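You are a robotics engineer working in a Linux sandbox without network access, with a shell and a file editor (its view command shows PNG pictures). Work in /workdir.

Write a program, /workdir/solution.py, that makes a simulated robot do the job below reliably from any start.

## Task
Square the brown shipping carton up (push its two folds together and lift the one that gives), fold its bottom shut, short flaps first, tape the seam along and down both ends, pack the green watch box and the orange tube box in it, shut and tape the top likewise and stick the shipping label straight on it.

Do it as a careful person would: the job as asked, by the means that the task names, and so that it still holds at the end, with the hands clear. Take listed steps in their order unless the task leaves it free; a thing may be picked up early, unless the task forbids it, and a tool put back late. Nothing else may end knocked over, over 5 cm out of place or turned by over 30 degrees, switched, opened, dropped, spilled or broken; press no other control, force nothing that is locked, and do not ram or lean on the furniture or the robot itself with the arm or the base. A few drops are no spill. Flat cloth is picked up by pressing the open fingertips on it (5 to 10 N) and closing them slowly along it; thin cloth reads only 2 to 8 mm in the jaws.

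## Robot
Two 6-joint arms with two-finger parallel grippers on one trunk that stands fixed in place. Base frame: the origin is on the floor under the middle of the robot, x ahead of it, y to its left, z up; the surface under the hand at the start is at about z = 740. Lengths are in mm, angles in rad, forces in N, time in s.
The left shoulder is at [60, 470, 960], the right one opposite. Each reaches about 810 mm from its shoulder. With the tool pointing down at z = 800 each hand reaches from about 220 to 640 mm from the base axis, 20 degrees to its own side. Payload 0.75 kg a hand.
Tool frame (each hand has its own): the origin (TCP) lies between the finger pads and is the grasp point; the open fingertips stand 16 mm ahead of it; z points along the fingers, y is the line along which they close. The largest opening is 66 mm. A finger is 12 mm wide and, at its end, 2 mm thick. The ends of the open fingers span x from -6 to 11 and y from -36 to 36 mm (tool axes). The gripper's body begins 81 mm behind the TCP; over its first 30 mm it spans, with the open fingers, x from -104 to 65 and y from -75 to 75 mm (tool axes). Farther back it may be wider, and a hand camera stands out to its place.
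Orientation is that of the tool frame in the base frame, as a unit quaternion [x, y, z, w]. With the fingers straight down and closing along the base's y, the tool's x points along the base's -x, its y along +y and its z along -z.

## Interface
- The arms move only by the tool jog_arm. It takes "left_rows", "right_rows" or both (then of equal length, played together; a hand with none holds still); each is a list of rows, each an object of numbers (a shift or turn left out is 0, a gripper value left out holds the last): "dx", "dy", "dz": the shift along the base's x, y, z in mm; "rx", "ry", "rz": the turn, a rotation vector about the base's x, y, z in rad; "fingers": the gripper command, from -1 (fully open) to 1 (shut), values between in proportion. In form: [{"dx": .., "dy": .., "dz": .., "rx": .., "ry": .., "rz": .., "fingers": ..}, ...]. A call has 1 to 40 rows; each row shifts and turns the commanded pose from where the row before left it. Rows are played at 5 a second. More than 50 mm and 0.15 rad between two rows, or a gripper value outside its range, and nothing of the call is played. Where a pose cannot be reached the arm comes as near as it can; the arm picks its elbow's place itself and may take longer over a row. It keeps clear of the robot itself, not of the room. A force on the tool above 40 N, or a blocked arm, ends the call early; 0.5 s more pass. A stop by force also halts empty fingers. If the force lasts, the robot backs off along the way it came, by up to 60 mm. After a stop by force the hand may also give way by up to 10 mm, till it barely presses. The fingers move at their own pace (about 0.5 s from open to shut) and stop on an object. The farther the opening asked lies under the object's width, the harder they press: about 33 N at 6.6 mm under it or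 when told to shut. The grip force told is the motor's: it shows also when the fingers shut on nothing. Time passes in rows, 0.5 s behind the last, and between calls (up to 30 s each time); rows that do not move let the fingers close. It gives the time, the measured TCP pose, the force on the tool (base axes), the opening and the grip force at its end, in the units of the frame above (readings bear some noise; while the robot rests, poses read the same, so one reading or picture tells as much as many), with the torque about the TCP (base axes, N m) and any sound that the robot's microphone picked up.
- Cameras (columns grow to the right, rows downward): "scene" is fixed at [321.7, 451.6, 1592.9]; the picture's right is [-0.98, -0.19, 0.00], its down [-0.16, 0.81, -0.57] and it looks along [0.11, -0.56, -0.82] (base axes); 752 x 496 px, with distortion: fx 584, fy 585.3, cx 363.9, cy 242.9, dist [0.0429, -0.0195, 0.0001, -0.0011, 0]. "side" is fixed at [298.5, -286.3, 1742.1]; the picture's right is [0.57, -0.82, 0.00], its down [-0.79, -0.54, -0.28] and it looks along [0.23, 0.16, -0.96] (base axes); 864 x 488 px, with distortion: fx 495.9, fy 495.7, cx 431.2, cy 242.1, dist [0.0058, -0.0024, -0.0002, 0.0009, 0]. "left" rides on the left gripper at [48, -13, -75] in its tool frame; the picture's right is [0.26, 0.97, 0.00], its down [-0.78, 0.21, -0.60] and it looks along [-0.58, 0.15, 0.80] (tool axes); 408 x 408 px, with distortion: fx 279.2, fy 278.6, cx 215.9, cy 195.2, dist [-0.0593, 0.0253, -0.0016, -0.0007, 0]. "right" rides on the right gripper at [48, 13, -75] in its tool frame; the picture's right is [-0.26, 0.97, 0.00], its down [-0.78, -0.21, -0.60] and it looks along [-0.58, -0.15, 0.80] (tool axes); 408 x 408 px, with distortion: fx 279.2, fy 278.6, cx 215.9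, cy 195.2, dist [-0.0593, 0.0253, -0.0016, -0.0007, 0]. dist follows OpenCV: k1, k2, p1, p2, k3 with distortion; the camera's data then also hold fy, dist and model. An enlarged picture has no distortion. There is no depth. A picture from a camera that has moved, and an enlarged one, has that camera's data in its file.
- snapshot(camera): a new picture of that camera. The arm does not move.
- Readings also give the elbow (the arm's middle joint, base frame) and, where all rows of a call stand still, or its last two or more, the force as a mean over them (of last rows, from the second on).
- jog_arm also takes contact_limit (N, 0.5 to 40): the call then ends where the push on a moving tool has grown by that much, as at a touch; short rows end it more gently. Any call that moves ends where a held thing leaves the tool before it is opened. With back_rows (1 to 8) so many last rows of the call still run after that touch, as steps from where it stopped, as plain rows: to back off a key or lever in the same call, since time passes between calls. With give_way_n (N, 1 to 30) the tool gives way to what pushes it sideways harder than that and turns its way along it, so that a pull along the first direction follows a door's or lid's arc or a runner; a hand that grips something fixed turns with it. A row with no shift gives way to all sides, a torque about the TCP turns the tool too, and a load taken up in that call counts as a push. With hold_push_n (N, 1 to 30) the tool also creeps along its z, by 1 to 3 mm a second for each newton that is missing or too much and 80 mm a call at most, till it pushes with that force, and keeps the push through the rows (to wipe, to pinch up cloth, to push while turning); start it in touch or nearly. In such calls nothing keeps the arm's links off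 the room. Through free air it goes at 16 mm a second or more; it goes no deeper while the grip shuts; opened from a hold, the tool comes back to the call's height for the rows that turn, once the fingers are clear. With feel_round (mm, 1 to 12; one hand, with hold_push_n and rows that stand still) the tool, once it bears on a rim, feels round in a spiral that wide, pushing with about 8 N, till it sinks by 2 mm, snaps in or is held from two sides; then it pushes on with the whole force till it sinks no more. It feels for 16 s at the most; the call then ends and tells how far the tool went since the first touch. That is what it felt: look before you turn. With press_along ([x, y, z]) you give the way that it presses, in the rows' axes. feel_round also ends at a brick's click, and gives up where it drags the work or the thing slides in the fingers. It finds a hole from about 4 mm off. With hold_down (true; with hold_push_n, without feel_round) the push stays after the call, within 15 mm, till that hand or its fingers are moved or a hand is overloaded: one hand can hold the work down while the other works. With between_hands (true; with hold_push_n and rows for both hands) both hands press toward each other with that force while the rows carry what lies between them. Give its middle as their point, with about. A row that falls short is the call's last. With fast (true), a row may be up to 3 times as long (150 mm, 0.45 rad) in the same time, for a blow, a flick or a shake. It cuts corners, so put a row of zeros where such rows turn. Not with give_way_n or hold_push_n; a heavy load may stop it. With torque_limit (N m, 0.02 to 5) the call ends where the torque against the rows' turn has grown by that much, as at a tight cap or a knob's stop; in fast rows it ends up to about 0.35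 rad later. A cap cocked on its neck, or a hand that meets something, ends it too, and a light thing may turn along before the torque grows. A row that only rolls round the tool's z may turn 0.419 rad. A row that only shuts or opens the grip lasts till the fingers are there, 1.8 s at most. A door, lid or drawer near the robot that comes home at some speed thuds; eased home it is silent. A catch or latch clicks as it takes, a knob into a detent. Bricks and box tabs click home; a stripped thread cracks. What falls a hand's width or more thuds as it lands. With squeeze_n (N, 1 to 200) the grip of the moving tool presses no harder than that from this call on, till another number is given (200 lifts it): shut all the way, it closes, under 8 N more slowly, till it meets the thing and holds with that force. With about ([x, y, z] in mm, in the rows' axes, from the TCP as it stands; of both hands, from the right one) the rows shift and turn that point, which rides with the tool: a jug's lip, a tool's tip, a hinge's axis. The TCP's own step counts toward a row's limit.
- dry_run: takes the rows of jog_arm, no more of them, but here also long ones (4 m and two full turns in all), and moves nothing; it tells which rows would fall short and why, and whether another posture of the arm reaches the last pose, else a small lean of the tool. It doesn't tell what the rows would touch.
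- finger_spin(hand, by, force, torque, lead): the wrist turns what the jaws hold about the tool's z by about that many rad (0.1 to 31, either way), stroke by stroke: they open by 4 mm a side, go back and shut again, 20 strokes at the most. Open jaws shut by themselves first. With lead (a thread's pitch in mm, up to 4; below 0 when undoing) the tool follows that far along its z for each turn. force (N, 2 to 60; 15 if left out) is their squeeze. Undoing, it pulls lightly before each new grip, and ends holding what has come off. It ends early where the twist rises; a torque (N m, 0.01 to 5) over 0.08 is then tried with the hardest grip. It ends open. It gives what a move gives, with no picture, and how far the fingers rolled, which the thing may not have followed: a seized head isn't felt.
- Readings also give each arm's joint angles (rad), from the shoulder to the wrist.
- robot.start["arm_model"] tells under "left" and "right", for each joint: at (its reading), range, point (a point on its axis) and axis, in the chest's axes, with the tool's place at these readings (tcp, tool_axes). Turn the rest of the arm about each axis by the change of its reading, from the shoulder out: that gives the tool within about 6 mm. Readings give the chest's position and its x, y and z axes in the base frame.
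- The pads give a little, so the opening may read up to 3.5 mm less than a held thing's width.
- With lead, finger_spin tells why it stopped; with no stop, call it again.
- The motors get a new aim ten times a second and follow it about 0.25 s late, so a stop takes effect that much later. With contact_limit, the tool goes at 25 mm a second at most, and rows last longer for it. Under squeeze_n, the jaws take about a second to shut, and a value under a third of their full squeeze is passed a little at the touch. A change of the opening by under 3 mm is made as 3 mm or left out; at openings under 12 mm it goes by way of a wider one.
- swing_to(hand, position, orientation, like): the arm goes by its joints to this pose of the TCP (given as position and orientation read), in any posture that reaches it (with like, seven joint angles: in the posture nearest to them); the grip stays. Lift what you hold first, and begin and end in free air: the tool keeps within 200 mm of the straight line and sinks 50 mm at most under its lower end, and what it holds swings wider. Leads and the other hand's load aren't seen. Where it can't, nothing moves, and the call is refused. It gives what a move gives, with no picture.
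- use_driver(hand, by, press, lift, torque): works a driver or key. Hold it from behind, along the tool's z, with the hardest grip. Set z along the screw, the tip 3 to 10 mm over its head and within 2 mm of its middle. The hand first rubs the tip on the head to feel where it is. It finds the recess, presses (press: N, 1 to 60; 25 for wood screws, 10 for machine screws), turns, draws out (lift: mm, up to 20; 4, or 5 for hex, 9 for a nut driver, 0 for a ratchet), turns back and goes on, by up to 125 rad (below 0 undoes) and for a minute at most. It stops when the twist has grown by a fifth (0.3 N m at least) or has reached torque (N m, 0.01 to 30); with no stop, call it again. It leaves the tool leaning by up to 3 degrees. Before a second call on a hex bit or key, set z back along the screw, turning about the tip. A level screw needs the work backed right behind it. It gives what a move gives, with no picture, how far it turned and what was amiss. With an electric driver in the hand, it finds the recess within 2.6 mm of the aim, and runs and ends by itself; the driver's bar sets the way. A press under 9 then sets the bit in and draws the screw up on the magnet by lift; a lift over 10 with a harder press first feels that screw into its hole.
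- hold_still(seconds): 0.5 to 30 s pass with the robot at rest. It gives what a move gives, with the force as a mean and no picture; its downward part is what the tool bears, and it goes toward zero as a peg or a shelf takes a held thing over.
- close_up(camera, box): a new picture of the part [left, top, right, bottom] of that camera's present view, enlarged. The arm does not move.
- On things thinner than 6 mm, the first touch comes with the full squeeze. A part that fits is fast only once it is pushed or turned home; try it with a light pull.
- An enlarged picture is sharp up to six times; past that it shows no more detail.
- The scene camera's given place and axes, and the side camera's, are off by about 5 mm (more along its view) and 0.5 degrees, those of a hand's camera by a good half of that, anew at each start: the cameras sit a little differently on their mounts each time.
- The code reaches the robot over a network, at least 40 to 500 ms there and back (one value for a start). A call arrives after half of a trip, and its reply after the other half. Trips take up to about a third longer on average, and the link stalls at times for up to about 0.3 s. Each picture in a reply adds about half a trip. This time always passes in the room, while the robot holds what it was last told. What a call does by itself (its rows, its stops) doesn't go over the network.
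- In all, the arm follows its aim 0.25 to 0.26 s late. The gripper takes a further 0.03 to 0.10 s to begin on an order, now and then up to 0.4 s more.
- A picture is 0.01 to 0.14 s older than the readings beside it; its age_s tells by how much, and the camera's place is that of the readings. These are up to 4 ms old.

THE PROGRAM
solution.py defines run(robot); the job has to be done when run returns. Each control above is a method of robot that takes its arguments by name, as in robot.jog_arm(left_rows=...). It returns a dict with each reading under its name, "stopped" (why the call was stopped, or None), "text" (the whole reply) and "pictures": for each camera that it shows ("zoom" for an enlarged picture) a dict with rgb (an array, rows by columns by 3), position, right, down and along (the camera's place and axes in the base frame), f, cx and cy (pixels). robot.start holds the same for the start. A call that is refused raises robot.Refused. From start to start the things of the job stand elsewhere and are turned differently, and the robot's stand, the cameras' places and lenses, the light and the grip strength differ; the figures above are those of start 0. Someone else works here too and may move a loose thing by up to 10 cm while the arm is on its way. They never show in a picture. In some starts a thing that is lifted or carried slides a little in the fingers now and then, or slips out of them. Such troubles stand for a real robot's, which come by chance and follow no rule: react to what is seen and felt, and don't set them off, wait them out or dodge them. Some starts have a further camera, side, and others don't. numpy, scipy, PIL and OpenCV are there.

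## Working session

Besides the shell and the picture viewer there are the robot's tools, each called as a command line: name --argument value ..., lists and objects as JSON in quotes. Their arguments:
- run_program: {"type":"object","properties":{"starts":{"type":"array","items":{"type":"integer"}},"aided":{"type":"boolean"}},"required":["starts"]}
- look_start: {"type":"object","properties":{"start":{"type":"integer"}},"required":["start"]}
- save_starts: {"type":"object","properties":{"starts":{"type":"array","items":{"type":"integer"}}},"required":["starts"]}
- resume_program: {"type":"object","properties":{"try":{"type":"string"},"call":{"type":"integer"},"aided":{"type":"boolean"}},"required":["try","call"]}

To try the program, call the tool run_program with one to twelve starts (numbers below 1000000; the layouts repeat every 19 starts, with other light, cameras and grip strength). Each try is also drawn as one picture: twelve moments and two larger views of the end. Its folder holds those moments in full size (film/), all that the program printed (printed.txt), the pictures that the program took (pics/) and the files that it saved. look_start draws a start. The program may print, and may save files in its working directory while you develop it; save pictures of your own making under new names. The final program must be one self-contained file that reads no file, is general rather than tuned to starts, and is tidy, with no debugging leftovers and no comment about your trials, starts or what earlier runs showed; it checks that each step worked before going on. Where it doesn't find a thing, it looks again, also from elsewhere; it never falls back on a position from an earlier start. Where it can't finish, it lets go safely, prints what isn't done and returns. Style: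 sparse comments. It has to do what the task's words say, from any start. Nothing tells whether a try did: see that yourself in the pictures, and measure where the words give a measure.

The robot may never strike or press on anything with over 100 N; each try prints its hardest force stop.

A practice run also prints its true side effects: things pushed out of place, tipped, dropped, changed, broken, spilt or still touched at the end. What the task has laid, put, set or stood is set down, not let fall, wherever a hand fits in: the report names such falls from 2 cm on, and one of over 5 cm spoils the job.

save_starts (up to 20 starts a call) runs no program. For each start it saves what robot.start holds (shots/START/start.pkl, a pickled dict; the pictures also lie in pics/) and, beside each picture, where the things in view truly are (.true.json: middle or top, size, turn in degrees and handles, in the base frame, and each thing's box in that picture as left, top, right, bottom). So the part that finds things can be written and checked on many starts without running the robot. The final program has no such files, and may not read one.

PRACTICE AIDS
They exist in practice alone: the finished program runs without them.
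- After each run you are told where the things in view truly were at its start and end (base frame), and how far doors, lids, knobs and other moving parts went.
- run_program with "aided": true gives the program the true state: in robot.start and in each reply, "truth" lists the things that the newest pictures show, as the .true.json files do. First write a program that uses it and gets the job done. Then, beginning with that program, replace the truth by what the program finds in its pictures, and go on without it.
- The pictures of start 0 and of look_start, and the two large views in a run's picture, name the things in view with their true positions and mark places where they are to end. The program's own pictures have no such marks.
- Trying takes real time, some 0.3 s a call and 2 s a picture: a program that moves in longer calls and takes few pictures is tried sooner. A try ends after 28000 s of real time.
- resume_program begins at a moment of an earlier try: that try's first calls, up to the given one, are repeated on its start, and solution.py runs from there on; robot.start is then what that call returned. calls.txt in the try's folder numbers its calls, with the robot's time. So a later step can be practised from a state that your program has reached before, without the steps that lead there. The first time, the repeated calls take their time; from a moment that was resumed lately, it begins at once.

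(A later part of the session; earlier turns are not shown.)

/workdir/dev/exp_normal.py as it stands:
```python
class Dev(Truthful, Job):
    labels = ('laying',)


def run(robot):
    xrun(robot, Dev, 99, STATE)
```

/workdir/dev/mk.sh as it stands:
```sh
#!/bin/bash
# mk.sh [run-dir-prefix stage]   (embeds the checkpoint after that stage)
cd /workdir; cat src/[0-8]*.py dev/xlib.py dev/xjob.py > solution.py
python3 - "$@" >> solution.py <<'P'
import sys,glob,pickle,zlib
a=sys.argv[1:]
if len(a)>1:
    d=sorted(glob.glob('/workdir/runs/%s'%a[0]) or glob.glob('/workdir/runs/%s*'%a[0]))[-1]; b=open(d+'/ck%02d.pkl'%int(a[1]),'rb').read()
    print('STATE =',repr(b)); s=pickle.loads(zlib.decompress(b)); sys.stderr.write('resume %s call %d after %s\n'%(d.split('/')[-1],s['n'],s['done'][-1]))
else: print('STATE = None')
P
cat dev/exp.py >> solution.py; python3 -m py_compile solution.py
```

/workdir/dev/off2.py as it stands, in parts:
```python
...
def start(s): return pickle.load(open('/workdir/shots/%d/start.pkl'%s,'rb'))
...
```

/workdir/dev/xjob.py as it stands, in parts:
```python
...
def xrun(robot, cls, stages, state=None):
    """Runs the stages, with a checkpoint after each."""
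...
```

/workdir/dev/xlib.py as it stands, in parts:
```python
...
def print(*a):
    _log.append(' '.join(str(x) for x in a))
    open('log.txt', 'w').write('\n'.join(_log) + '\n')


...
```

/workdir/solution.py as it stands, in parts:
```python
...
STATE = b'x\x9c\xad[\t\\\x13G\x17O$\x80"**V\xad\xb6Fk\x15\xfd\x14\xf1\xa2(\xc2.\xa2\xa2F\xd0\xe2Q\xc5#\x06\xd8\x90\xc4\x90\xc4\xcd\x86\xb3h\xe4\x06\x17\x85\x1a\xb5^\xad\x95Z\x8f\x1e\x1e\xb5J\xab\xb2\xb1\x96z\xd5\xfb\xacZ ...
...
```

View /workdir/runs/090_start99/film.png

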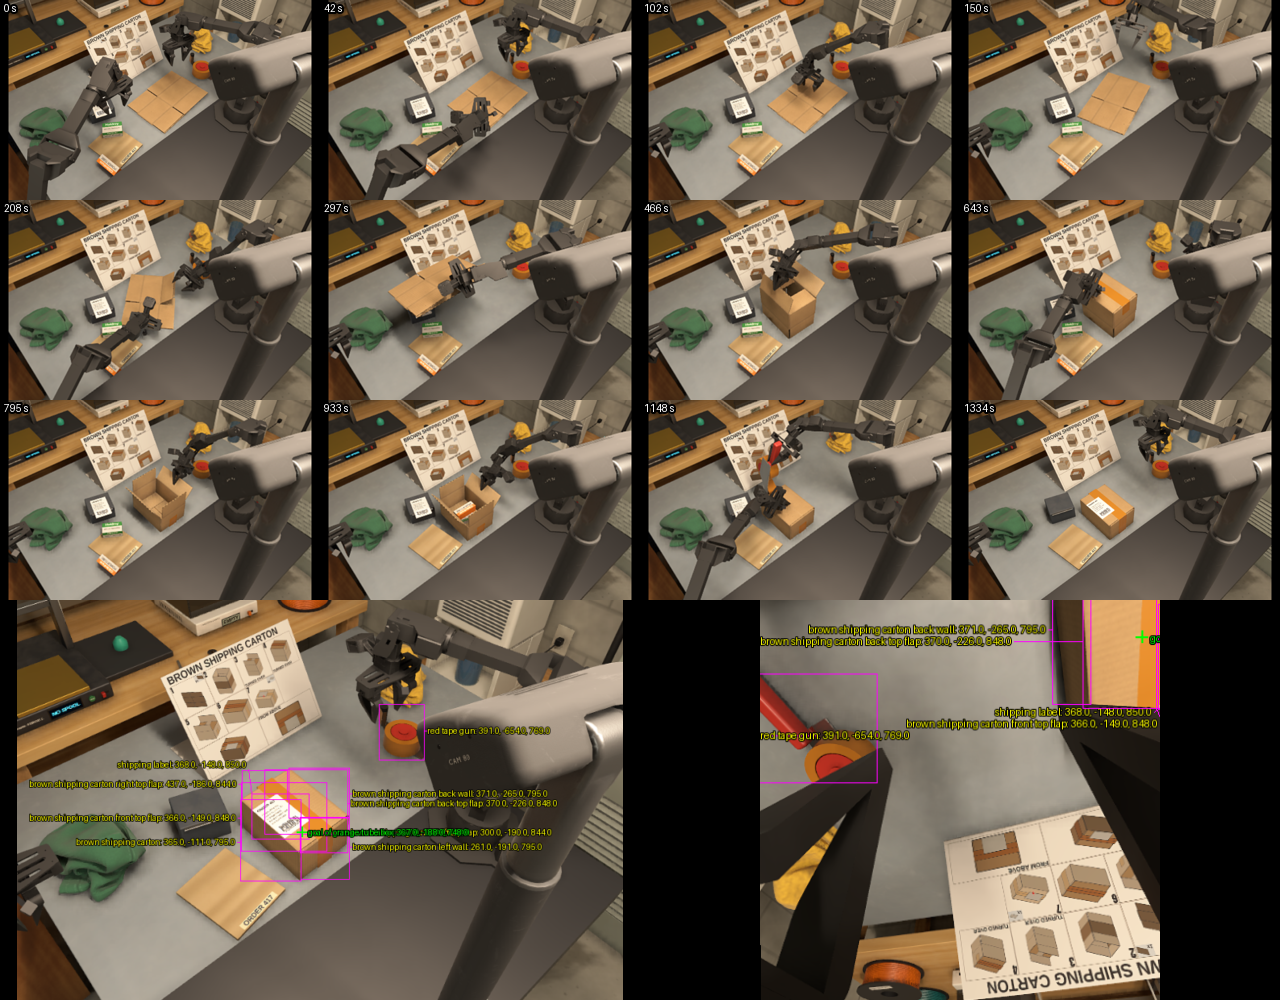

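```bash
cd /workdir; cat dev/final.py; cat src/80_label.py; cat dev/legs.py
```

```text
#!/usr/bin/env python3
# builds the clean solution.py (hooks removed)
import glob,re,ast
s=''.join(open(f).read() for f in sorted(glob.glob('/workdir/src/*.py')))
H='note|chosen|planned|matched|fitted|taped'
s=re.sub(r'^ *self\.(%s)\(.*\n'%H,'',s,flags=re.M)
s=re.sub(r'\n    def (%s)\(self.*\n        pass\n'%H,'',s)
s=s.replace("\n    def adjust(self, pose, sights):\n        return adjust(self.rig, pose, sights)\n",'').replace('self.adjust(pose','adjust(rig, pose')
s=s.replace('def recover(self, why)','def recover(self)').replace('self.recover(why)','self.recover()').replace('Refused) as why:\n                self.rec','Refused):\n                self.rec')
ast.parse(s); open('/workdir/solution.py','w').write(s); print(len(s.split('\n')),'lines')


LABEL_HELD, LABEL_ASIDE = 12.0, 38.0


def label_grip(P, d, pitch, turn, flip):
    """The pads lie square to the label; the hand may come in from a side."""
    return with_point(TIP, P, chisel(d, pitch, flip) @ rot_y(flip * rad(turn)))


class Labelling(Packing):
    def lowering(self, turn, flip):
        """The label's far end touches first, and the rest follows."""
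        d, far = self.carton.R[:, 0], self.carton.at(LABEL[0] / 2, LABEL_ASIDE, CARD)
        steps = ((45, 54, 40), (45, 54, 0), (42, 45, 0), (38, 30, 0), (36, 15, 0), (36, 7, 0))
        return [label_grip(far - (LABEL[0] - LABEL_HELD) * pointing(d, slope) + up * Z, d, pitch, turn, flip) for pitch, slope, up in steps]

    def take_label(self):
        rig, left = self.rig, self.left
        pose = self.find('label', left, 1, 300)
        pinch, d = on_table(pose, vec(LABEL_HELD - LABEL[0] / 2, 0, FEEDER[2])), rot_z(pose[2])[:, 0]

        def peel(tilt, turn, flip):
            p, R = label_grip(pinch, d, tilt, turn, flip)
            before = p - 32 * unit(R[:, 2] * (1, 1, 0))
            way = [label_grip(pinch + s * (0.2 * d + 0.7 * Z), d, pitch, turn, flip) for s, pitch in ((25, 35), (130, 45), (170, 45))]
            return [(before + 45 * Z, R), (before, R), (p, R)] + way

        grips = [(turn, flip) for turn in (0, -15, -8, -22, -30, 8, -38) for flip in (1, -1) if left.posture(self.lowering(turn, flip))[1] > 0.02]
        option, way, q = self.choose(left, peel, [(tilt, *grip) for tilt in (15, 24) for grip in grips],
                                     self.around(left, ('label',), [self.things['label'][:1]]), opening=[24] * 3 + [0] * 3, enough=10)
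        left.tip = TIP
        self.travel(left, q, 1 - 24 / 33)
        self.still_there('label')
        for pose in way[1:3]:
            rig.move({left: [pose]}, step=12)
            rig.settle(left)
        self.note('at label')
        rig.go(left, grip=SHUT, rest=4)
        self.note('pinched')
        rig.move({left: way[3:]}, step=8, turn=0.06)
        self.note('peeled')
        self.hold(left, block(left.point + 55 * pointing(d, 54), chisel(d, 54), (LABEL[1], 12, LABEL[0] - 14)))
        return option[1:]

    def lay_label(self, option):
        rig, left, right = self.rig, self.left, self.right
        self.see_carton(right, False)
        box, way = self.carton, self.lowering(*option)
        self.travel(left, min(left.postures(way), key=lambda t: abs(t[0] - left.goal_q).sum() + 20 * (t[1] < 0))[0])
        rig.settle(left)
        self.note('laying')
        for pose in way[1:]:
            rig.move({left: [pose]}, step=6)
            rig.settle(left, tries=1)
        left.let_go()
        self.note('laying')

        def press(heading, flip, x=35, over=40):
            return [with_point(TIP, box.at(x, LABEL_ASIDE, CARD + up), fork(box.heading(heading), 75, flip)) for up in (over, 0)]

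        right.tip = TIP
        option, pressing, q = self.choose(right, press, [(h, f) for h in (90, 120, 150) for f in (1, -1)], self.around(right, ('carton',)), opening=0)
        self.travel(right, q, SHUT)
        rig.move({right: pressing[1:]}, loads={right: -10 * Z}, step=8, rest=3)
        rig.go(left, grip=0.6, rest=3)
        rig.shift(left, -30 * box.R[:, 0] + 2 * Z, step=5)
        self.note('laying')
        self.leave(left, 60 * Z - 30 * box.R[:, 0])
        self.park(left)
        for x in (0, -38):
            rig.move({right: [(right.goal[0] + 12 * Z, None)]}, loads={right: 0 * Z})
            rig.move({right: press(*option, x, 12)}, loads={right: [0 * Z, -10 * Z]}, step=8, rest=3)
        self.leave(right, 60 * Z)
        self.note('laying')

    def label_askew(self):
        """The label's angle to the seam in degrees, or None if it is not on the carton."""
        box = self.carton
        model = label_model(box.p[2] + CARD - TABLE)
        for attempt in range(2):
            self.watch(self.right, self.carton_points(), 350, attempt > 0)
            views = self.views(self.carton_points())
            pose, clear, shown = model.fit(views, model.search(views, box.p - 70, box.p + 70, 10, box.yaw + np.radians(range(-40, 41, 8))), 15)
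            like = model.resemblance(views, pose)
            self.matched('label', views, pose, clear, shown, like)
            if clear > 0.3 and like > 0.2:
                return math.degrees(wrap(pose[2] - box.yaw))
        return None

    def label(self):
        if 'label' not in self.tried or self.label_askew() is None:
            self.park(self.right)
            option = self.take_label()
            self.tried.add('label')
            self.lay_label(option)
        askew = self.label_askew()
        self.planned(('askew', askew))
        if askew is None or abs(askew) > 8:
            raise Trouble('the label does not lie straight on the carton')
exec(open('/workdir/dev/off2.py').read())
import glob
ims=[]
for r in sorted(glob.glob('/workdir/runs/%s*'%sys.argv[1])):
    best=None
    for f in sorted(glob.glob(r+'/d*_carton.pkl')):
        d=pickle.load(open(f,'rb')); t=d['true']
        if t and d['arm'] and t['p'][2]<870:
            box=Carton(**t); P=box.at(-108.5,0,-53)
            for i,v in enumerate(d['views']):
                w=unit(v['cam']['pos']-P)@-box.R[:,0]/norm(v['cam']['pos']-P)**0.3
                if best is None or w>best[0]: best=w,f,i,box
    if best:
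        w,f,i,box=best; v=undump(f)['views'][i]
        im=rect(v.cam,box.at(-108.5,0,0),-box.R[:,1],Z,(-80,80),(-115,10),s=2,grid=0)
        cv2.putText(im,r.split('start')[1],(5,20),0,0.7,(255,255,0),2); ims.append(im)
save(tile(ims,4,320,250))
```

```bash
cd /workdir; cp dev/exp.py dev/exp_normal.py; cat > dev/exp.py <<'P'
class Dev(Truthful, Job):
    labels = ('laying',)


def run(robot):
    global NO_SIDE
    NO_SIDE = bool(round(robot.start['left_position'][0] * 10) % 2)
    print('NO_SIDE', NO_SIDE, list(robot.start['pictures']))
    xrun(robot, Dev, 99, STATE)
P
dev/mk.sh
```

```text
(no output)
```

run_program --starts '[95,96,97,98,100,101,102,103,104,109]' --aided true

```text
start 95: the program ran to its end; ended at 551 s after 323 calls; force stops 10, the hardest at 45 N; side effects: post gun is still touched; picture: runs/091_start95/film.png
truly, at the start (base frame, mm): brown shipping carton middle [430.0, -148.0, 742.0], turned -90.0 degrees; green watch box middle [455.0, 100.0, 770.0], turned -77.0 degrees; brown shipping carton inside top [383.0, -148.0, 818.0], turned -90.0 degrees; orange tube box middle [483.0, 223.0, 768.0], turned 162.0 degrees; shipping label middle [604.0, 140.0, 815.0], turned -90.0 degrees; order board middle [420.0, 170.0, 744.0], turned -90.0 degrees; brown shipping carton left bottom flap middle [343.0, -118.0, 748.0], turned to 0.0 degrees (shut 90.0, open 0.0); brown shipping carton front bottom flap middle [339.0, -148.0, 742.0], turned to 0.0 degrees (shut 90.0, open 0.0); brown shipping carton left wall middle [430.0, -118.0, 748.0], turned to 2.0 degrees (shut 90.0, open 0.0); label feeder middle [630.0, 140.0, 777.0], turned -90.0 degrees; brown shipping carton back bottom flap middle [340.0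, -298.0, 751.0], turned to 0.0 degrees (shut 90.0, open 0.0); brown shipping carton left top flap middle [517.0, -117.0, 748.0], turned to 0.0 degrees (shut 90.0, open 0.0); brown shipping carton back wall middle [431.0, -298.0, 751.0], turned to 178.0 degrees (shut 90.0, open 0.0); brown shipping carton front top flap middle [522.0, -147.0, 742.0], turned to 0.0 degrees (shut 90.0, open 0.0); brown shipping carton right bottom flap middle [344.0, -328.0, 744.0], turned to -0.0 degrees (shut 90.0, open 0.0); brown shipping carton right wall middle [431.0, -328.0, 744.0], turned to 2.0 degrees (shut 90.0, open 0.0)
truly, at the end (base frame, mm): brown shipping carton middle [405.0, -15.0, 869.0], turned -173.0 degrees; green watch box middle [455.0, 100.0, 770.0], turned -77.0 degrees; brown shipping carton inside top [415.0, -91.0, 916.0], turned -173.0 degrees; orange tube box middle [483.0, 223.0, 768.0], turned 162.0 degrees; shipping label middle [604.0, 140.0, 815.0], turned -90.0 degrees; red tape gun middle [645.0, -426.0, 846.0], turned -75.0 degrees; brown shipping carton back wall middle [418.0, -168.0, 869.0], turned to 92.6 degrees (shut 90.0, open 0.0); brown shipping carton back top flap middle [418.0, -168.0, 778.0], turned to 1.0 degrees (shut 90.0, open 0.0); carton leaflet middle [845.0, -170.0, 873.0], turned -90.0 degrees; brown shipping carton left wall middle [517.0, -78.0, 869.0], turned to 87.4 degrees (shut 90.0, open 0.0); brown shipping carton back bottom flap middle [414.0, -138.0, 945.0], turned to 53.4 degrees (shut 90.0, open 0.0); yellow t-shirt middle [734.0, -700.0, 775.0], its own corners (two of the hem, then the upper outer ends) [[653.0, -695.0, 742.0], [729.0, -677.0, 741.0], [750.0, -798.0, 741.0], [673.0, -627.0, 743.0]], the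 middle of its top edge [826.0, -753.0, 742.0], 17% lying open; brown shipping carton left top flap middle [516.0, -78.0, 782.0], turned to 1.5 degrees (shut 90.0, open 0.0); brown shipping carton left bottom flap middle [479.0, -81.0, 918.0], turned to 89.7 degrees (shut 90.0, open 0.0); brown shipping carton right bottom flap middle [343.0, -102.0, 918.0], turned to 90.1 degrees (shut 90.0, open 0.0); order board middle [420.0, 170.0, 744.0], turned -90.0 degrees
truly, parts that move: brown shipping carton left bottom flap turns from 90 (shut) to 0 (open) degrees: 0 at the start, 0 to 166.6 on the way, 89.7 at the end; brown shipping carton front bottom flap turns from 90 (shut) to 0 (open) degrees: 0 at the start, -5 to 88.1 on the way, 51.6 at the end; brown shipping carton left wall turns from 90 (shut) to 0 (open) degrees: 2 at the start, 2 to 135 on the way, 87.4 at the end; brown shipping carton back bottom flap turns from 90 (shut) to 0 (open) degrees: 0 at the start, -88.9 to 90.6 on the way, 53.4 at the end; brown shipping carton left top flap turns from 90 (shut) to 0 (open) degrees: 0 at the start, 0 to 3.3 on the way, 1.5 at the end; brown shipping carton back wall turns from 90 (shut) to 0 (open) degrees: 178 at the start, 45 to 178 on the way, 92.6 at the end; brown shipping carton front top flap turns from 90 (shut) to 0 (open) degrees: 0 at the start, -2 to 2.7 on the way, 1.7 at the end; brown shipping carton right bottom flap turns from 90 (shut) to 0 (open) degrees: -0 at the start, -0 to 168.9 on the way, 90.1 at the end

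start 96: the program crashed; ended at 358 s after 198 calls; force stops 0; side effects: none; picture: runs/091_start96/film.png
truly, at the start (base frame, mm): brown shipping carton middle [387.0, -117.0, 742.0], turned -115.0 degrees; green watch box middle [409.0, 146.0, 770.0], turned 73.0 degrees; brown shipping carton inside top [344.0, -98.0, 818.0], turned -115.0 degrees; orange tube box middle [402.0, 275.0, 768.0], turned 111.0 degrees; shipping label middle [526.0, 94.0, 815.0], turned -68.0 degrees; brown shipping carton left bottom flap middle [320.0, -53.0, 748.0], turned to 0.0 degrees (shut 90.0, open 0.0); brown shipping carton front bottom flap middle [304.0, -79.0, 742.0], turned to 0.0 degrees (shut 90.0, open 0.0); brown shipping carton left wall middle [400.0, -90.0, 748.0], turned to 2.0 degrees (shut 90.0, open 0.0); brown shipping carton back bottom flap middle [241.0, -215.0, 751.0], turned to 0.0 degrees (shut 90.0, open 0.0); brown shipping carton back wall middle [324.0, -253.0, 751.0], turned to 178.0 degrees (shut 90.0, open 0.0); order board middle [319.0, 205.0, 744.0], turned -93.0 degrees; brown shipping carton right bottom flap middle [232.0, -244.0, 744.0], turned to -0.0 degrees (shut 90.0, open 0.0); brown shipping carton right wall middle [312.0, -281.0, 744.0], turned to 2.0 degrees (shut 90.0, open 0.0); brown shipping carton left top flap middle [479.0, -127.0, 748.0], turned to 0.0 degrees (shut 90.0, open 0.0); brown shipping carton front top flap middle [470.0, -156.0, 742.0], turned to 0.0 degrees (shut 90.0, open 0.0); brown shipping carton back top flap middle [407.0, -292.0, 751.0], turned to 0.0 degrees (shut 90.0, open 0.0)
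truly, at the end (base frame, mm): brown shipping carton middle [457.0, -33.0, 869.0], turned -178.0 degrees; green watch box middle [409.0, 146.0, 770.0], turned 73.0 degrees; brown shipping carton inside top [460.0, -110.0, 916.0], turned -178.0 degrees; orange tube box middle [402.0, 275.0, 768.0], turned 111.0 degrees; shipping label middle [526.0, 94.0, 815.0], turned -68.0 degrees; brown shipping carton front bottom flap middle [458.0, -44.0, 959.0], turned to 16.8 degrees (shut 90.0, open 0.0); brown shipping carton back bottom flap middle [457.0, -212.0, 951.0], turned to -41.6 degrees (shut 90.0, open 0.0); brown shipping carton back wall middle [456.0, -187.0, 869.0], turned to 92.6 degrees (shut 90.0, open 0.0); brown shipping carton right bottom flap middle [388.0, -114.0, 920.0], turned to 86.7 degrees (shut 90.0, open 0.0); brown shipping carton left bottom flap middle [525.0, -106.0, 917.0], turned to 91.5 degrees (shut 90.0, open 0.0); brown shipping carton right wall middle [350.0, -114.0, 869.0], turned to 87.4 degrees (shut 90.0, open 0.0); brown shipping carton left wall middle [564.0, -107.0, 869.0], turned to 87.4 degrees (shut 90.0, open 0.0); brown shipping carton back top flap middle [456.0, -186.0, 778.0], turned to 1.5 degrees (shut 90.0, open 0.0); brown shipping carton front top flap middle [457.0, -33.0, 778.0], turned to -1.0 degrees (shut 90.0, open 0.0); brown shipping carton left top flap middle [564.0, -107.0, 782.0], turned to 0.0 degrees (shut 90.0, open 0.0); brown shipping carton right top flap middle [350.0, -114.0, 782.0], turned to -0.0 degrees (shut 90.0, open 0.0)
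truly, parts that move: brown shipping carton left bottom flap turns from 90 (shut) to 0 (open) degrees: 0 at the start, 0 to 167.2 on the way, 91.5 at the end; brown shipping carton front bottom flap turns from 90 (shut) to 0 (open) degrees: 0 at the start, -4.9 to 39.2 on the way, 16.8 at the end; brown shipping carton left wall turns from 90 (shut) to 0 (open) degrees: 2 at the start, 2 to 135 on the way, 87.4 at the end; brown shipping carton back bottom flap turns from 90 (shut) to 0 (open) degrees: 0 at the start, -85.5 to 0 on the way, -41.6 at the end; brown shipping carton back wall turns from 90 (shut) to 0 (open) degrees: 178 at the start, 45 to 178 on the way, 92.6 at the end; brown shipping carton right bottom flap turns from 90 (shut) to 0 (open) degrees: -0 at the start, -0 to 165.2 on the way, 86.7 at the end; brown shipping carton right wall turns from 90 (shut) to 0 (open) degrees: 2 at the start, 2 to 135 on the way, 87.4 at the end; brown shipping carton left top flap turns from 90 (shut) to 0 (open) degrees: 0 at the start, 0 to 0 on the way, 0 at the end
Traceback (most recent call last):
  File "solution.py", line 2894, in run
    xrun(robot, Dev, 99, STATE)
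    ~~~~^^^^^^^^^^^^^^^^^^^^^^^
  File "solution.py", line 2872, in xrun
    job.persist(step)
    ~~~~~~~~~~~^^^^^^
  File "solution.py", line 2548, in persist
    return step()
  File "solution.py", line 2138, in tape_shut
    self.run_tape()
    ~~~~~~~~~~~~~^^
  File "solution.py", line 2122, in run_tape
    self.fold_long_flaps()
    ~~~~~~~~~~~~~~~~~~~~^^
  File "solution.py", line 1810, in fold_long_flaps
    self.carton_still_there()
    ~~~~~~~~~~~~~~~~~~~~~~~^^
  File "solution.py", line 2777, in carton_still_there
    if not SIM: super().carton_still_there()
                ~~~~~~~~~~~~~~~~~~~~~~~~~~^^
  File "solution.py", line 1311, in carton_still_there
    pose, clear, shown = carton_model(self.carton).fit(self.seen, [self.carton.pose], 5)
                         ~~~~~~~~~~~~~~~~~~~~~~~~~~~~~^^^^^^^^^^^^^^^^^^^^^^^^^^^^^^^^^^
  File "solution.py", line 812, in fit
    pose, step = poses[score.argmax()], step / 2
                       ^^^^^^^^^^^^
AttributeError: 'int' object has no attribute 'argmax'

start 97: the program ran to its end; ended at 1348 s after 749 calls; force stops 0; side effects: none; picture: runs/091_start97/film.png
truly, at the start (base frame, mm): brown shipping carton middle [452.0, -154.0, 742.0], turned -93.0 degrees; green watch box middle [367.0, 266.0, 770.0], turned 20.0 degrees; brown shipping carton inside top [405.0, -151.0, 818.0], turned -93.0 degrees; orange tube box middle [503.0, 209.0, 768.0], turned -124.0 degrees; shipping label middle [614.0, 163.0, 815.0], turned -96.0 degrees; brown shipping carton left bottom flap middle [366.0, -118.0, 748.0], turned to 0.0 degrees (shut 90.0, open 0.0); brown shipping carton front bottom flap middle [361.0, -148.0, 742.0], turned to 0.0 degrees (shut 90.0, open 0.0);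 brown shipping carton left wall middle [454.0, -124.0, 748.0], turned to 2.0 degrees (shut 90.0, open 0.0); order board middle [409.0, 217.0, 744.0], turned -99.0 degrees; brown shipping carton back bottom flap middle [352.0, -298.0, 751.0], turned to 0.0 degrees (shut 90.0, open 0.0); brown shipping carton back wall middle [443.0, -303.0, 751.0], turned to 178.0 degrees (shut 90.0, open 0.0); brown shipping carton left top flap middle [541.0, -129.0, 748.0], turned to 0.0 degrees (shut 90.0, open 0.0); brown shipping carton front top flap middle [543.0, -159.0, 742.0], turned to 0.0 degrees (shut 90.0, open 0.0); brown shipping carton back top flap middle [534.0, -309.0, 751.0], turned to 0.0 degrees (shut 90.0, open 0.0); label feeder middle [640.0, 161.0, 777.0], turned -96.0 degrees
truly, at the end (base frame, mm): brown shipping carton middle [394.0, -21.0, 795.0], turned 0.0 degrees; green watch box middle [393.0, -118.0, 766.0], turned 91.0 degrees; brown shipping carton inside top [394.0, -98.0, 748.0], turned 0.0 degrees; orange tube box middle [396.0, -111.0, 806.0], turned 93.0 degrees; shipping label middle [395.0, -60.0, 851.0], turned -89.0 degrees; red tape gun middle [486.0, -484.0, 769.0], turned -1.0 degrees; order board middle [409.0, 217.0, 744.0], turned -99.0 degrees
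truly, parts that move: brown shipping carton left bottom flap turns from 90 (shut) to 0 (open) degrees: 0 at the start, 0 to 167.7 on the way, 89.7 at the end; brown shipping carton front bottom flap turns from 90 (shut) to 0 (open) degrees: 0 at the start, -4.9 to 90.4 on the way, 90 at the end; brown shipping carton left wall turns from 90 (shut) to 0 (open) degrees: 2 at the start, 2 to 135 on the way, 88.6 at the end; brown shipping carton back bottom flap turns from 90 (shut) to 0 (open) degrees: 0 at the start, -87.5 to 90.4 on the way, 90 at the end; brown shipping carton back wall turns from 90 (shut) to 0 (open) degrees: 178 at the start, 45 to 178 on the way, 91.4 at the end; brown shipping carton left top flap turns from 90 (shut) to 0 (open) degrees: 0 at the start, 0 to 164.5 on the way, 89.8 at the end; brown shipping carton front top flap turns from 90 (shut) to 0 (open) degrees: 0 at the start, -68.2 to 90.1 on the way, 89.7 at the end; brown shipping carton back top flap turns from 90 (shut) to 0 (open) degrees: 0 at the start, -72.6 to 90.4 on the way, 90.1 at the end

start 98: the program crashed; ended at 680 s after 365 calls; force stops 0; side effects: none; picture: runs/091_start98/film.png
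truly, at the start (base frame, mm): brown shipping carton middle [448.0, -181.0, 742.0], turned -62.0 degrees; green watch box middle [355.0, 156.0, 770.0], turned 29.0 degrees; brown shipping carton inside top [406.0, -203.0, 818.0], turned -62.0 degrees; orange tube box middle [484.0, 79.0, 768.0], turned -121.0 degrees; shipping label middle [621.0, 72.0, 815.0], turned -90.0 degrees; order board middle [425.0, 120.0, 744.0], turned -106.0 degrees; brown shipping carton left bottom flap middle [357.0, -195.0, 748.0], turned to 0.0 degrees (shut 90.0, open 0.0); brown shipping carton front bottom flap middle [367.0, -223.0, 742.0], turned to 0.0 degrees (shut 90.0, open 0.0); brown shipping carton left wall middle [434.0, -154.0, 748.0], turned to 2.0 degrees (shut 90.0, open 0.0); brown shipping carton back bottom flap middle [437.0, -356.0, 751.0], turned to 0.0 degrees (shut 90.0, open 0.0); brown shipping carton back wall middle [518.0, -313.0, 751.0], turned to 178.0 degrees (shut 90.0, open 0.0); brown shipping carton left top flap middle [511.0, -113.0, 748.0], turned to 0.0 degrees (shut 90.0, open 0.0); brown shipping carton front top flap middle [529.0, -138.0, 742.0], turned to 0.0 degrees (shut 90.0, open 0.0); label feeder middle [647.0, 72.0, 777.0], turned -90.0 degrees; brown shipping carton back top flap middle [599.0, -271.0, 751.0], turned to 0.0 degrees (shut 90.0, open 0.0)
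truly, at the end (base frame, mm): brown shipping carton middle [401.0, -21.0, 795.0], turned -1.0 degrees; green watch box middle [355.0, 156.0, 770.0], turned 29.0 degrees; brown shipping carton inside top [400.0, -98.0, 748.0], turned -1.0 degrees; orange tube box middle [484.0, 79.0, 768.0], turned -121.0 degrees; shipping label middle [621.0, 72.0, 815.0], turned -90.0 degrees; brown shipping carton front top flap middle [401.0, -22.0, 886.0], turned to 1.5 degrees (shut 90.0, open 0.0); brown shipping carton back top flap middle [402.0, -174.0, 886.0], turned to 1.5 degrees (shut 90.0, open 0.0); brown shipping carton right top flap middle [508.0, -99.0, 882.0], turned to 0.3 degrees (shut 90.0, open 0.0); brown shipping carton left top flap middle [295.0, -97.0, 882.0], turned to 0.0 degrees (shut 90.0, open 0.0); brown shipping carton back wall middle [402.0, -175.0, 795.0], turned to 91.1 degrees (shut 90.0, open 0.0); brown shipping carton right wall middle [508.0, -100.0, 795.0], turned to 88.9 degrees (shut 90.0, open 0.0); brown shipping carton left wall middle [295.0, -97.0, 795.0], turned to 88.9 degrees (shut 90.0, open 0.0); brown shipping carton back bottom flap middle [402.0, -137.0, 742.0], turned to 90.3 degrees (shut 90.0, open 0.0); brown shipping carton front bottom flap middle [401.0, -60.0, 742.0], turned to 90.2 degrees (shut 90.0, open 0.0); brown shipping carton right bottom flap middle [470.0, -100.0, 746.0], turned to 90.0 degrees (shut 90.0, open 0.0); brown shipping carton left bottom flap middle [333.0, -97.0, 746.0], turned to 90.0 degrees (shut 90.0, open 0.0)
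truly, parts that move: brown shipping carton left bottom flap turns from 90 (shut) to 0 (open) degrees: 0 at the start, 0 to 167 on the way, 90 at the end; brown shipping carton front bottom flap turns from 90 (shut) to 0 (open) degrees: 0 at the start, -4.3 to 90.2 on the way, 90.2 at the end; brown shipping carton left wall turns from 90 (shut) to 0 (open) degrees: 2 at the start, 2 to 135 on the way, 88.9 at the end; brown shipping carton back bottom flap turns from 90 (shut) to 0 (open) degrees: 0 at the start, -54.4 to 90.5 on the way, 90.3 at the end; brown shipping carton back wall turns from 90 (shut) to 0 (open) degrees: 178 at the start, 45 to 178 on the way, 91.1 at the end; brown shipping carton left top flap turns from 90 (shut) to 0 (open) degrees: 0 at the start, 0 to 0 on the way, 0 at the end; brown shipping carton front top flap turns from 90 (shut) to 0 (open) degrees: 0 at the start, -2.9 to 3.6 on the way, 1.5 at the end; brown shipping carton back top flap turns from 90 (shut) to 0 (open) degrees: 0 at the start, -1.2 to 5.5 on the way, 1.5 at the end
Traceback (most recent call last):
  File "solution.py", line 2894, in run
    xrun(robot, Dev, 99, STATE)
    ~~~~^^^^^^^^^^^^^^^^^^^^^^^
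  File "solution.py", line 2872, in xrun
    job.persist(step)
    ~~~~~~~~~~~^^^^^^
  File "solution.py", line 2548, in persist
    return step()
  File "solution.py", line 1861, in splay
    self.crease(-80, {self.left: LEFT, self.right: RIGHT})
    ~~~~~~~~~~~^^^^^^^^^^^^^^^^^^^^^^^^^^^^^^^^^^^^^^^^^^^
  File "solution.py", line 1743, in crease
    self.carton_still_there()
    ~~~~~~~~~~~~~~~~~~~~~~~^^
  File "solution.py", line 2777, in carton_still_there
    if not SIM: super().carton_still_there()
                ~~~~~~~~~~~~~~~~~~~~~~~~~~^^
  File "solution.py", line 1311, in carton_still_there
    pose, clear, shown = carton_model(self.carton).fit(self.seen, [self.carton.pose], 5)
                         ~~~~~~~~~~~~~~~~~~~~~~~~~~~~~^^^^^^^^^^^^^^^^^^^^^^^^^^^^^^^^^^
  File "solution.py", line 812, in fit
    pose, step = poses[score.argmax()], step / 2
                       ^^^^^^^^^^^^
AttributeError: 'int' object has no attribute 'argmax'

start 100: the program ran to its end; ended at 1595 s after 860 calls; force stops 1, the hardest at 42 N; side effects: none; picture: runs/091_start100/film.png
truly, at the start (base frame, mm): brown shipping carton middle [378.0, -127.0, 742.0], turned -83.0 degrees; green watch box middle [333.0, 130.0, 768.0], turned -163.0 degrees; brown shipping carton inside top [331.0, -133.0, 818.0], turned -83.0 degrees; orange tube box middle [468.0, 262.0, 768.0], turned -81.0 degrees; shipping label middle [575.0, 116.0, 815.0], turned -83.0 degrees; order board middle [396.0, 208.0, 744.0], turned -105.0 degrees; brown shipping carton left bottom flap middle [287.0, -108.0, 748.0], turned to 0.0 degrees (shut 90.0, open 0.0); brown shipping carton front bottom flap middle [287.0, -138.0, 742.0], turned to 0.0 degrees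 (shut 90.0, open 0.0); brown shipping carton left wall middle [374.0, -97.0, 748.0], turned to 2.0 degrees (shut 90.0, open 0.0); brown shipping carton back bottom flap middle [304.0, -287.0, 751.0], turned to 0.0 degrees (shut 90.0, open 0.0); brown shipping carton back wall middle [395.0, -276.0, 751.0], turned to 178.0 degrees (shut 90.0, open 0.0); brown shipping carton left top flap middle [461.0, -87.0, 748.0], turned to 0.0 degrees (shut 90.0, open 0.0); brown shipping carton front top flap middle [468.0, -117.0, 742.0], turned to 0.0 degrees (shut 90.0, open 0.0); brown shipping carton back top flap middle [486.0, -266.0, 751.0], turned to 0.0 degrees (shut 90.0, open 0.0); label feeder middle [601.0, 119.0, 777.0], turned -83.0 degrees
truly, at the end (base frame, mm): brown shipping carton middle [364.0, -21.0, 795.0], turned -1.0 degrees; green watch box middle [365.0, -117.0, 766.0], turned -91.0 degrees; brown shipping carton inside top [362.0, -97.0, 748.0], turned -1.0 degrees; orange tube box middle [371.0, -107.0, 806.0], turned 91.0 degrees; shipping label middle [363.0, -62.0, 851.0], turned -90.0 degrees; brown shipping carton back top flap middle [368.0, -136.0, 848.0], turned to 90.1 degrees (shut 90.0, open 0.0); brown shipping carton back wall middle [368.0, -174.0, 795.0], turned to 92.6 degrees (shut 90.0, open 0.0); red tape gun middle [427.0, -495.0, 769.0], turned 12.0 degrees; brown shipping carton left top flap middle [297.0, -95.0, 844.0], turned to 90.0 degrees (shut 90.0, open 0.0); brown shipping carton right top flap middle [434.0, -100.0, 844.0], turned to 90.0 degrees (shut 90.0, open 0.0); order board middle [396.0, 208.0, 744.0], turned -105.0 degrees; brown shipping carton front top flap middle [363.0, -59.0, 848.0], turned to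 90.3 degrees (shut 90.0, open 0.0); brown shipping carton left wall middle [259.0, -96.0, 795.0], turned to 87.4 degrees (shut 90.0, open 0.0); brown shipping carton back bottom flap middle [368.0, -136.0, 742.0], turned to 90.0 degrees (shut 90.0, open 0.0); brown shipping carton right wall middle [473.0, -100.0, 795.0], turned to 87.4 degrees (shut 90.0, open 0.0); brown shipping carton left bottom flap middle [297.0, -95.0, 745.0], turned to 89.7 degrees (shut 90.0, open 0.0)
truly, parts that move: brown shipping carton left bottom flap turns from 90 (shut) to 0 (open) degrees: 0 at the start, 0 to 164.6 on the way, 89.7 at the end; brown shipping carton front bottom flap turns from 90 (shut) to 0 (open) degrees: 0 at the start, -3.9 to 90.3 on the way, 90 at the end; brown shipping carton left wall turns from 90 (shut) to 0 (open) degrees: 2 at the start, 2 to 135 on the way, 87.4 at the end; brown shipping carton back bottom flap turns from 90 (shut) to 0 (open) degrees: 0 at the start, -72.1 to 90.3 on the way, 90 at the end; brown shipping carton back wall turns from 90 (shut) to 0 (open) degrees: 178 at the start, 45 to 178 on the way, 92.6 at the end; brown shipping carton left top flap turns from 90 (shut) to 0 (open) degrees: 0 at the start, -0.1 to 166.5 on the way, 90 at the end; brown shipping carton front top flap turns from 90 (shut) to 0 (open) degrees: 0 at the start, -66.7 to 90.3 on the way, 90.3 at the end; brown shipping carton back top flap turns from 90 (shut) to 0 (open) degrees: 0 at the start, -73 to 90.4 on the way, 90.1 at the end

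start 101: the program ran to its end; ended at 1165 s after 688 calls; force stops 0; side effects: none; picture: runs/091_start101/film.png
truly, at the start (base frame, mm): brown shipping carton middle [486.0, -38.0, 742.0], turned -92.0 degrees; green watch box middle [337.0, 223.0, 770.0], turned -167.0 degrees; brown shipping carton inside top [439.0, -36.0, 818.0], turned -92.0 degrees; orange tube box middle [499.0, 169.0, 768.0], turned 73.0 degrees; shipping label middle [604.0, 190.0, 815.0], turned -90.0 degrees; order board middle [420.0, 220.0, 744.0], turned -90.0 degrees; brown shipping carton front bottom flap middle [394.0, -34.0, 742.0], turned to 0.0 degrees (shut 90.0, open 0.0); brown shipping carton left bottom flap middle [399.0, -4.0, 748.0], turned to 0.0 degrees (shut 90.0, open 0.0); brown shipping carton back bottom flap middle [389.0, -184.0, 751.0], turned to 0.0 degrees (shut 90.0, open 0.0); label feeder middle [630.0, 190.0, 777.0], turned -90.0 degrees; brown shipping carton left wall middle [487.0, -8.0, 748.0], turned to 2.0 degrees (shut 90.0, open 0.0); brown shipping carton back wall middle [480.0, -187.0, 751.0], turned to 178.0 degrees (shut 90.0, open 0.0); brown shipping carton left top flap middle [574.0, -11.0, 748.0], turned to 0.0 degrees (shut 90.0, open 0.0); brown shipping carton front top flap middle [577.0, -41.0, 742.0], turned to 0.0 degrees (shut 90.0, open 0.0); brown shipping carton back top flap middle [571.0, -191.0, 751.0], turned to 0.0 degrees (shut 90.0, open 0.0); green shorts middle [714.0, 414.0, 773.0], its own corners (two of the hem, then the upper outer ends) [[704.0, 368.0, 741.0], [834.0, 377.0, 741.0], [833.0, 482.0, 746.0], [684.0, 507.0, 742.0]], the middle of its top edge [790.0, 434.0, 741.0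], 18% lying open
truly, at the end (base frame, mm): brown shipping carton middle [396.0, -25.0, 795.0], turned 2.0 degrees; green watch box middle [398.0, -121.0, 764.0], turned 92.0 degrees; brown shipping carton inside top [398.0, -102.0, 748.0], turned 2.0 degrees; orange tube box middle [395.0, -114.0, 804.0], turned -87.0 degrees; shipping label middle [395.0, -63.0, 851.0], turned -89.0 degrees; brown shipping carton back top flap middle [400.0, -141.0, 848.0], turned to 90.2 degrees (shut 90.0, open 0.0); brown shipping carton back wall middle [401.0, -179.0, 795.0], turned to 90.5 degrees (shut 90.0, open 0.0); brown shipping carton left top flap middle [330.0, -104.0, 844.0], turned to 89.9 degrees (shut 90.0, open 0.0); order board middle [420.0, 220.0, 744.0], turned -90.0 degrees; red tape gun middle [498.0, -464.0, 769.0], turned 9.0 degrees; brown shipping carton left wall middle [292.0, -105.0, 795.0], turned to 89.5 degrees (shut 90.0, open 0.0); brown shipping carton right top flap middle [467.0, -100.0, 844.0], turned to 89.9 degrees (shut 90.0, open 0.0); brown shipping carton front top flap middle [397.0, -63.0, 848.0], turned to 89.5 degrees (shut 90.0, open 0.0); brown shipping carton back bottom flap middle [400.0, -141.0, 742.0], turned to 90.0 degrees (shut 90.0, open 0.0); brown shipping carton left bottom flap middle [330.0, -104.0, 745.0], turned to 89.7 degrees (shut 90.0, open 0.0)
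truly, parts that move: brown shipping carton front bottom flap turns from 90 (shut) to 0 (open) degrees: 0 at the start, -4.7 to 90 on the way, 90 at the end; brown shipping carton left bottom flap turns from 90 (shut) to 0 (open) degrees: 0 at the start, 0 to 167.3 on the way, 89.7 at the end; brown shipping carton back bottom flap turns from 90 (shut) to 0 (open) degrees: 0 at the start, -90.6 to 90.7 on the way, 90 at the end; brown shipping carton left wall turns from 90 (shut) to 0 (open) degrees: 2 at the start, 2 to 135 on the way, 89.5 at the end; brown shipping carton back wall turns from 90 (shut) to 0 (open) degrees: 178 at the start, 45 to 178 on the way, 90.5 at the end; brown shipping carton left top flap turns from 90 (shut) to 0 (open) degrees: 0 at the start, 0 to 164.2 on the way, 89.9 at the end; brown shipping carton front top flap turns from 90 (shut) to 0 (open) degrees: 0 at the start, -66.4 to 90 on the way, 89.5 at the end; brown shipping carton back top flap turns from 90 (shut) to 0 (open) degrees: 0 at the start, -73.3 to 90.4 on the way, 90.2 at the end

start 102: the program crashed; ended at 597 s after 349 calls; force stops 0; side effects: none; picture: runs/091_start102/film.png
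truly, at the start (base frame, mm): brown shipping carton middle [421.0, -81.0, 742.0], turned -68.0 degrees; green watch box middle [308.0, 314.0, 770.0], turned 12.0 degrees; brown shipping carton inside top [377.0, -99.0, 818.0], turned -68.0 degrees; orange tube box middle [452.0, 242.0, 768.0], turned 82.0 degrees; shipping label middle [563.0, 163.0, 815.0], turned -91.0 degrees; brown shipping carton left bottom flap middle [328.0, -86.0, 748.0], turned to 0.0 degrees (shut 90.0, open 0.0); brown shipping carton left wall middle [409.0, -53.0, 748.0], turned to 2.0 degrees (shut 90.0, open 0.0); brown shipping carton front bottom flap middle [336.0, -115.0, 742.0], turned to 0.0 degrees (shut 90.0, open 0.0); order board middle [357.0, 230.0, 744.0], turned -97.0 degrees; brown shipping carton left top flap middle [491.0, -21.0, 748.0], turned to 0.0 degrees (shut 90.0, open 0.0); brown shipping carton front top flap middle [505.0, -47.0, 742.0], turned to 0.0 degrees (shut 90.0, open 0.0); brown shipping carton back bottom flap middle [391.0, -254.0, 751.0], turned to 0.0 degrees (shut 90.0, open 0.0); brown shipping carton back wall middle [476.0, -221.0, 751.0], turned to 178.0 degrees (shut 90.0, open 0.0); label feeder middle [589.0, 163.0, 777.0], turned -91.0 degrees; brown shipping carton back top flap middle [561.0, -187.0, 751.0], turned to 0.0 degrees (shut 90.0, open 0.0); green shorts middle [664.0, 414.0, 773.0], its own corners (two of the hem, then the upper outer ends) [[654.0, 368.0, 741.0], [784.0, 377.0, 741.0], [783.0, 482.0, 746.0], [634.0, 507.0, 742.0]], the middle of its top edge [740.0, 434.0, 741.0], 18% lying open
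truly, at the end (base frame, mm): brown shipping carton middle [370.0, -18.0, 795.0], turned 0.0 degrees; green watch box middle [308.0, 314.0, 770.0], turned 12.0 degrees; brown shipping carton inside top [369.0, -95.0, 748.0], turned 0.0 degrees; orange tube box middle [452.0, 242.0, 768.0], turned 82.0 degrees; shipping label middle [563.0, 163.0, 815.0], turned -91.0 degrees; brown shipping carton back top flap middle [369.0, -171.0, 886.0], turned to 1.5 degrees (shut 90.0, open 0.0); brown shipping carton front top flap middle [370.0, -19.0, 886.0], turned to 1.5 degrees (shut 90.0, open 0.0); brown shipping carton left top flap middle [262.0, -95.0, 882.0], turned to 0.0 degrees (shut 90.0, open 0.0); brown shipping carton right top flap middle [476.0, -95.0, 882.0], turned to 0.0 degrees (shut 90.0, open 0.0); brown shipping carton back wall middle [369.0, -172.0, 795.0], turned to 90.0 degrees (shut 90.0, open 0.0); brown shipping carton left wall middle [262.0, -95.0, 795.0], turned to 90.0 degrees (shut 90.0, open 0.0); brown shipping carton right wall middle [476.0, -96.0, 795.0], turned to 90.0 degrees (shut 90.0, open 0.0); brown shipping carton back bottom flap middle [369.0, -134.0, 742.0], turned to 90.2 degrees (shut 90.0, open 0.0); brown shipping carton front bottom flap middle [370.0, -57.0, 742.0], turned to 90.3 degrees (shut 90.0, open 0.0); brown shipping carton left bottom flap middle [301.0, -95.0, 746.0], turned to 90.0 degrees (shut 90.0, open 0.0); brown shipping carton right bottom flap middle [438.0, -95.0, 746.0], turned to 90.0 degrees (shut 90.0, open 0.0)
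truly, parts that move: brown shipping carton left bottom flap turns from 90 (shut) to 0 (open) degrees: 0 at the start, 0 to 167.3 on the way, 90 at the end; brown shipping carton left wall turns from 90 (shut) to 0 (open) degrees: 2 at the start, 2 to 135 on the way, 90 at the end; brown shipping carton front bottom flap turns from 90 (shut) to 0 (open) degrees: 0 at the start, -4.8 to 90.3 on the way, 90.3 at the end; brown shipping carton left top flap turns from 90 (shut) to 0 (open) degrees: 0 at the start, 0 to 0 on the way, 0 at the end; brown shipping carton front top flap turns from 90 (shut) to 0 (open) degrees: 0 at the start, -2.5 to 4.6 on the way, 1.5 at the end; brown shipping carton back bottom flap turns from 90 (shut) to 0 (open) degrees: 0 at the start, -83.9 to 90.4 on the way, 90.2 at the end; brown shipping carton back wall turns from 90 (shut) to 0 (open) degrees: 178 at the start, 45 to 178 on the way, 90 at the end; brown shipping carton back top flap turns from 90 (shut) to 0 (open) degrees: 0 at the start, -0.9 to 5 on the way, 1.5 at the end
Traceback (most recent call last):
  File "solution.py", line 2894, in run
    xrun(robot, Dev, 99, STATE)
    ~~~~^^^^^^^^^^^^^^^^^^^^^^^
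  File "solution.py", line 2872, in xrun
    job.persist(step)
    ~~~~~~~~~~~^^^^^^
  File "solution.py", line 2548, in persist
    return step()
  File "solution.py", line 1861, in splay
    self.crease(-80, {self.left: LEFT, self.right: RIGHT})
    ~~~~~~~~~~~^^^^^^^^^^^^^^^^^^^^^^^^^^^^^^^^^^^^^^^^^^^
  File "solution.py", line 1743, in crease
    self.carton_still_there()
    ~~~~~~~~~~~~~~~~~~~~~~~^^
  File "solution.py", line 2777, in carton_still_there
    if not SIM: super().carton_still_there()
                ~~~~~~~~~~~~~~~~~~~~~~~~~~^^
  File "solution.py", line 1311, in carton_still_there
    pose, clear, shown = carton_model(self.carton).fit(self.seen, [self.carton.pose], 5)
                         ~~~~~~~~~~~~~~~~~~~~~~~~~~~~~^^^^^^^^^^^^^^^^^^^^^^^^^^^^^^^^^^
  File "solution.py", line 812, in fit
    pose, step = poses[score.argmax()], step / 2
                       ^^^^^^^^^^^^
AttributeError: 'int' object has no attribute 'argmax'

start 103: the program ran to its end; ended at 1252 s after 736 calls; force stops 0; side effects: none; picture: runs/091_start103/film.png
truly, at the start (base frame, mm): brown shipping carton middle [408.0, -348.0, 742.0], turned 68.0 degrees; green watch box middle [324.0, 153.0, 770.0], turned -9.0 degrees; brown shipping carton inside top [452.0, -366.0, 818.0], turned 68.0 degrees; orange tube box middle [456.0, 17.0, 768.0], turned -176.0 degrees; shipping label middle [566.0, 10.0, 815.0], turned -83.0 degrees; brown shipping carton left top flap middle [316.0, -344.0, 748.0], turned to 0.0 degrees (shut 90.0, open 0.0); brown shipping carton left wall middle [397.0, -376.0, 748.0], turned to 2.0 degrees (shut 90.0, open 0.0); brown shipping carton front top flap middle [323.0, -315.0, 742.0], turned to 0.0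 degrees (shut 90.0, open 0.0); brown shipping carton back top flap middle [378.0, -175.0, 751.0], turned to 0.0 degrees (shut 90.0, open 0.0); brown shipping carton back wall middle [463.0, -209.0, 751.0], turned to 178.0 degrees (shut 90.0, open 0.0); brown shipping carton left bottom flap middle [478.0, -408.0, 748.0], turned to 0.0 degrees (shut 90.0, open 0.0); brown shipping carton front bottom flap middle [493.0, -382.0, 742.0], turned to 0.0 degrees (shut 90.0, open 0.0); order board middle [377.0, 75.0, 744.0], turned -92.0 degrees; brown shipping carton right top flap middle [393.0, -149.0, 744.0], turned to -0.0 degrees (shut 90.0, open 0.0); brown shipping carton back bottom flap middle [548.0, -242.0, 751.0], turned to 0.0 degrees (shut 90.0, open 0.0); label feeder middle [591.0, 13.0, 777.0], turned -83.0 degrees
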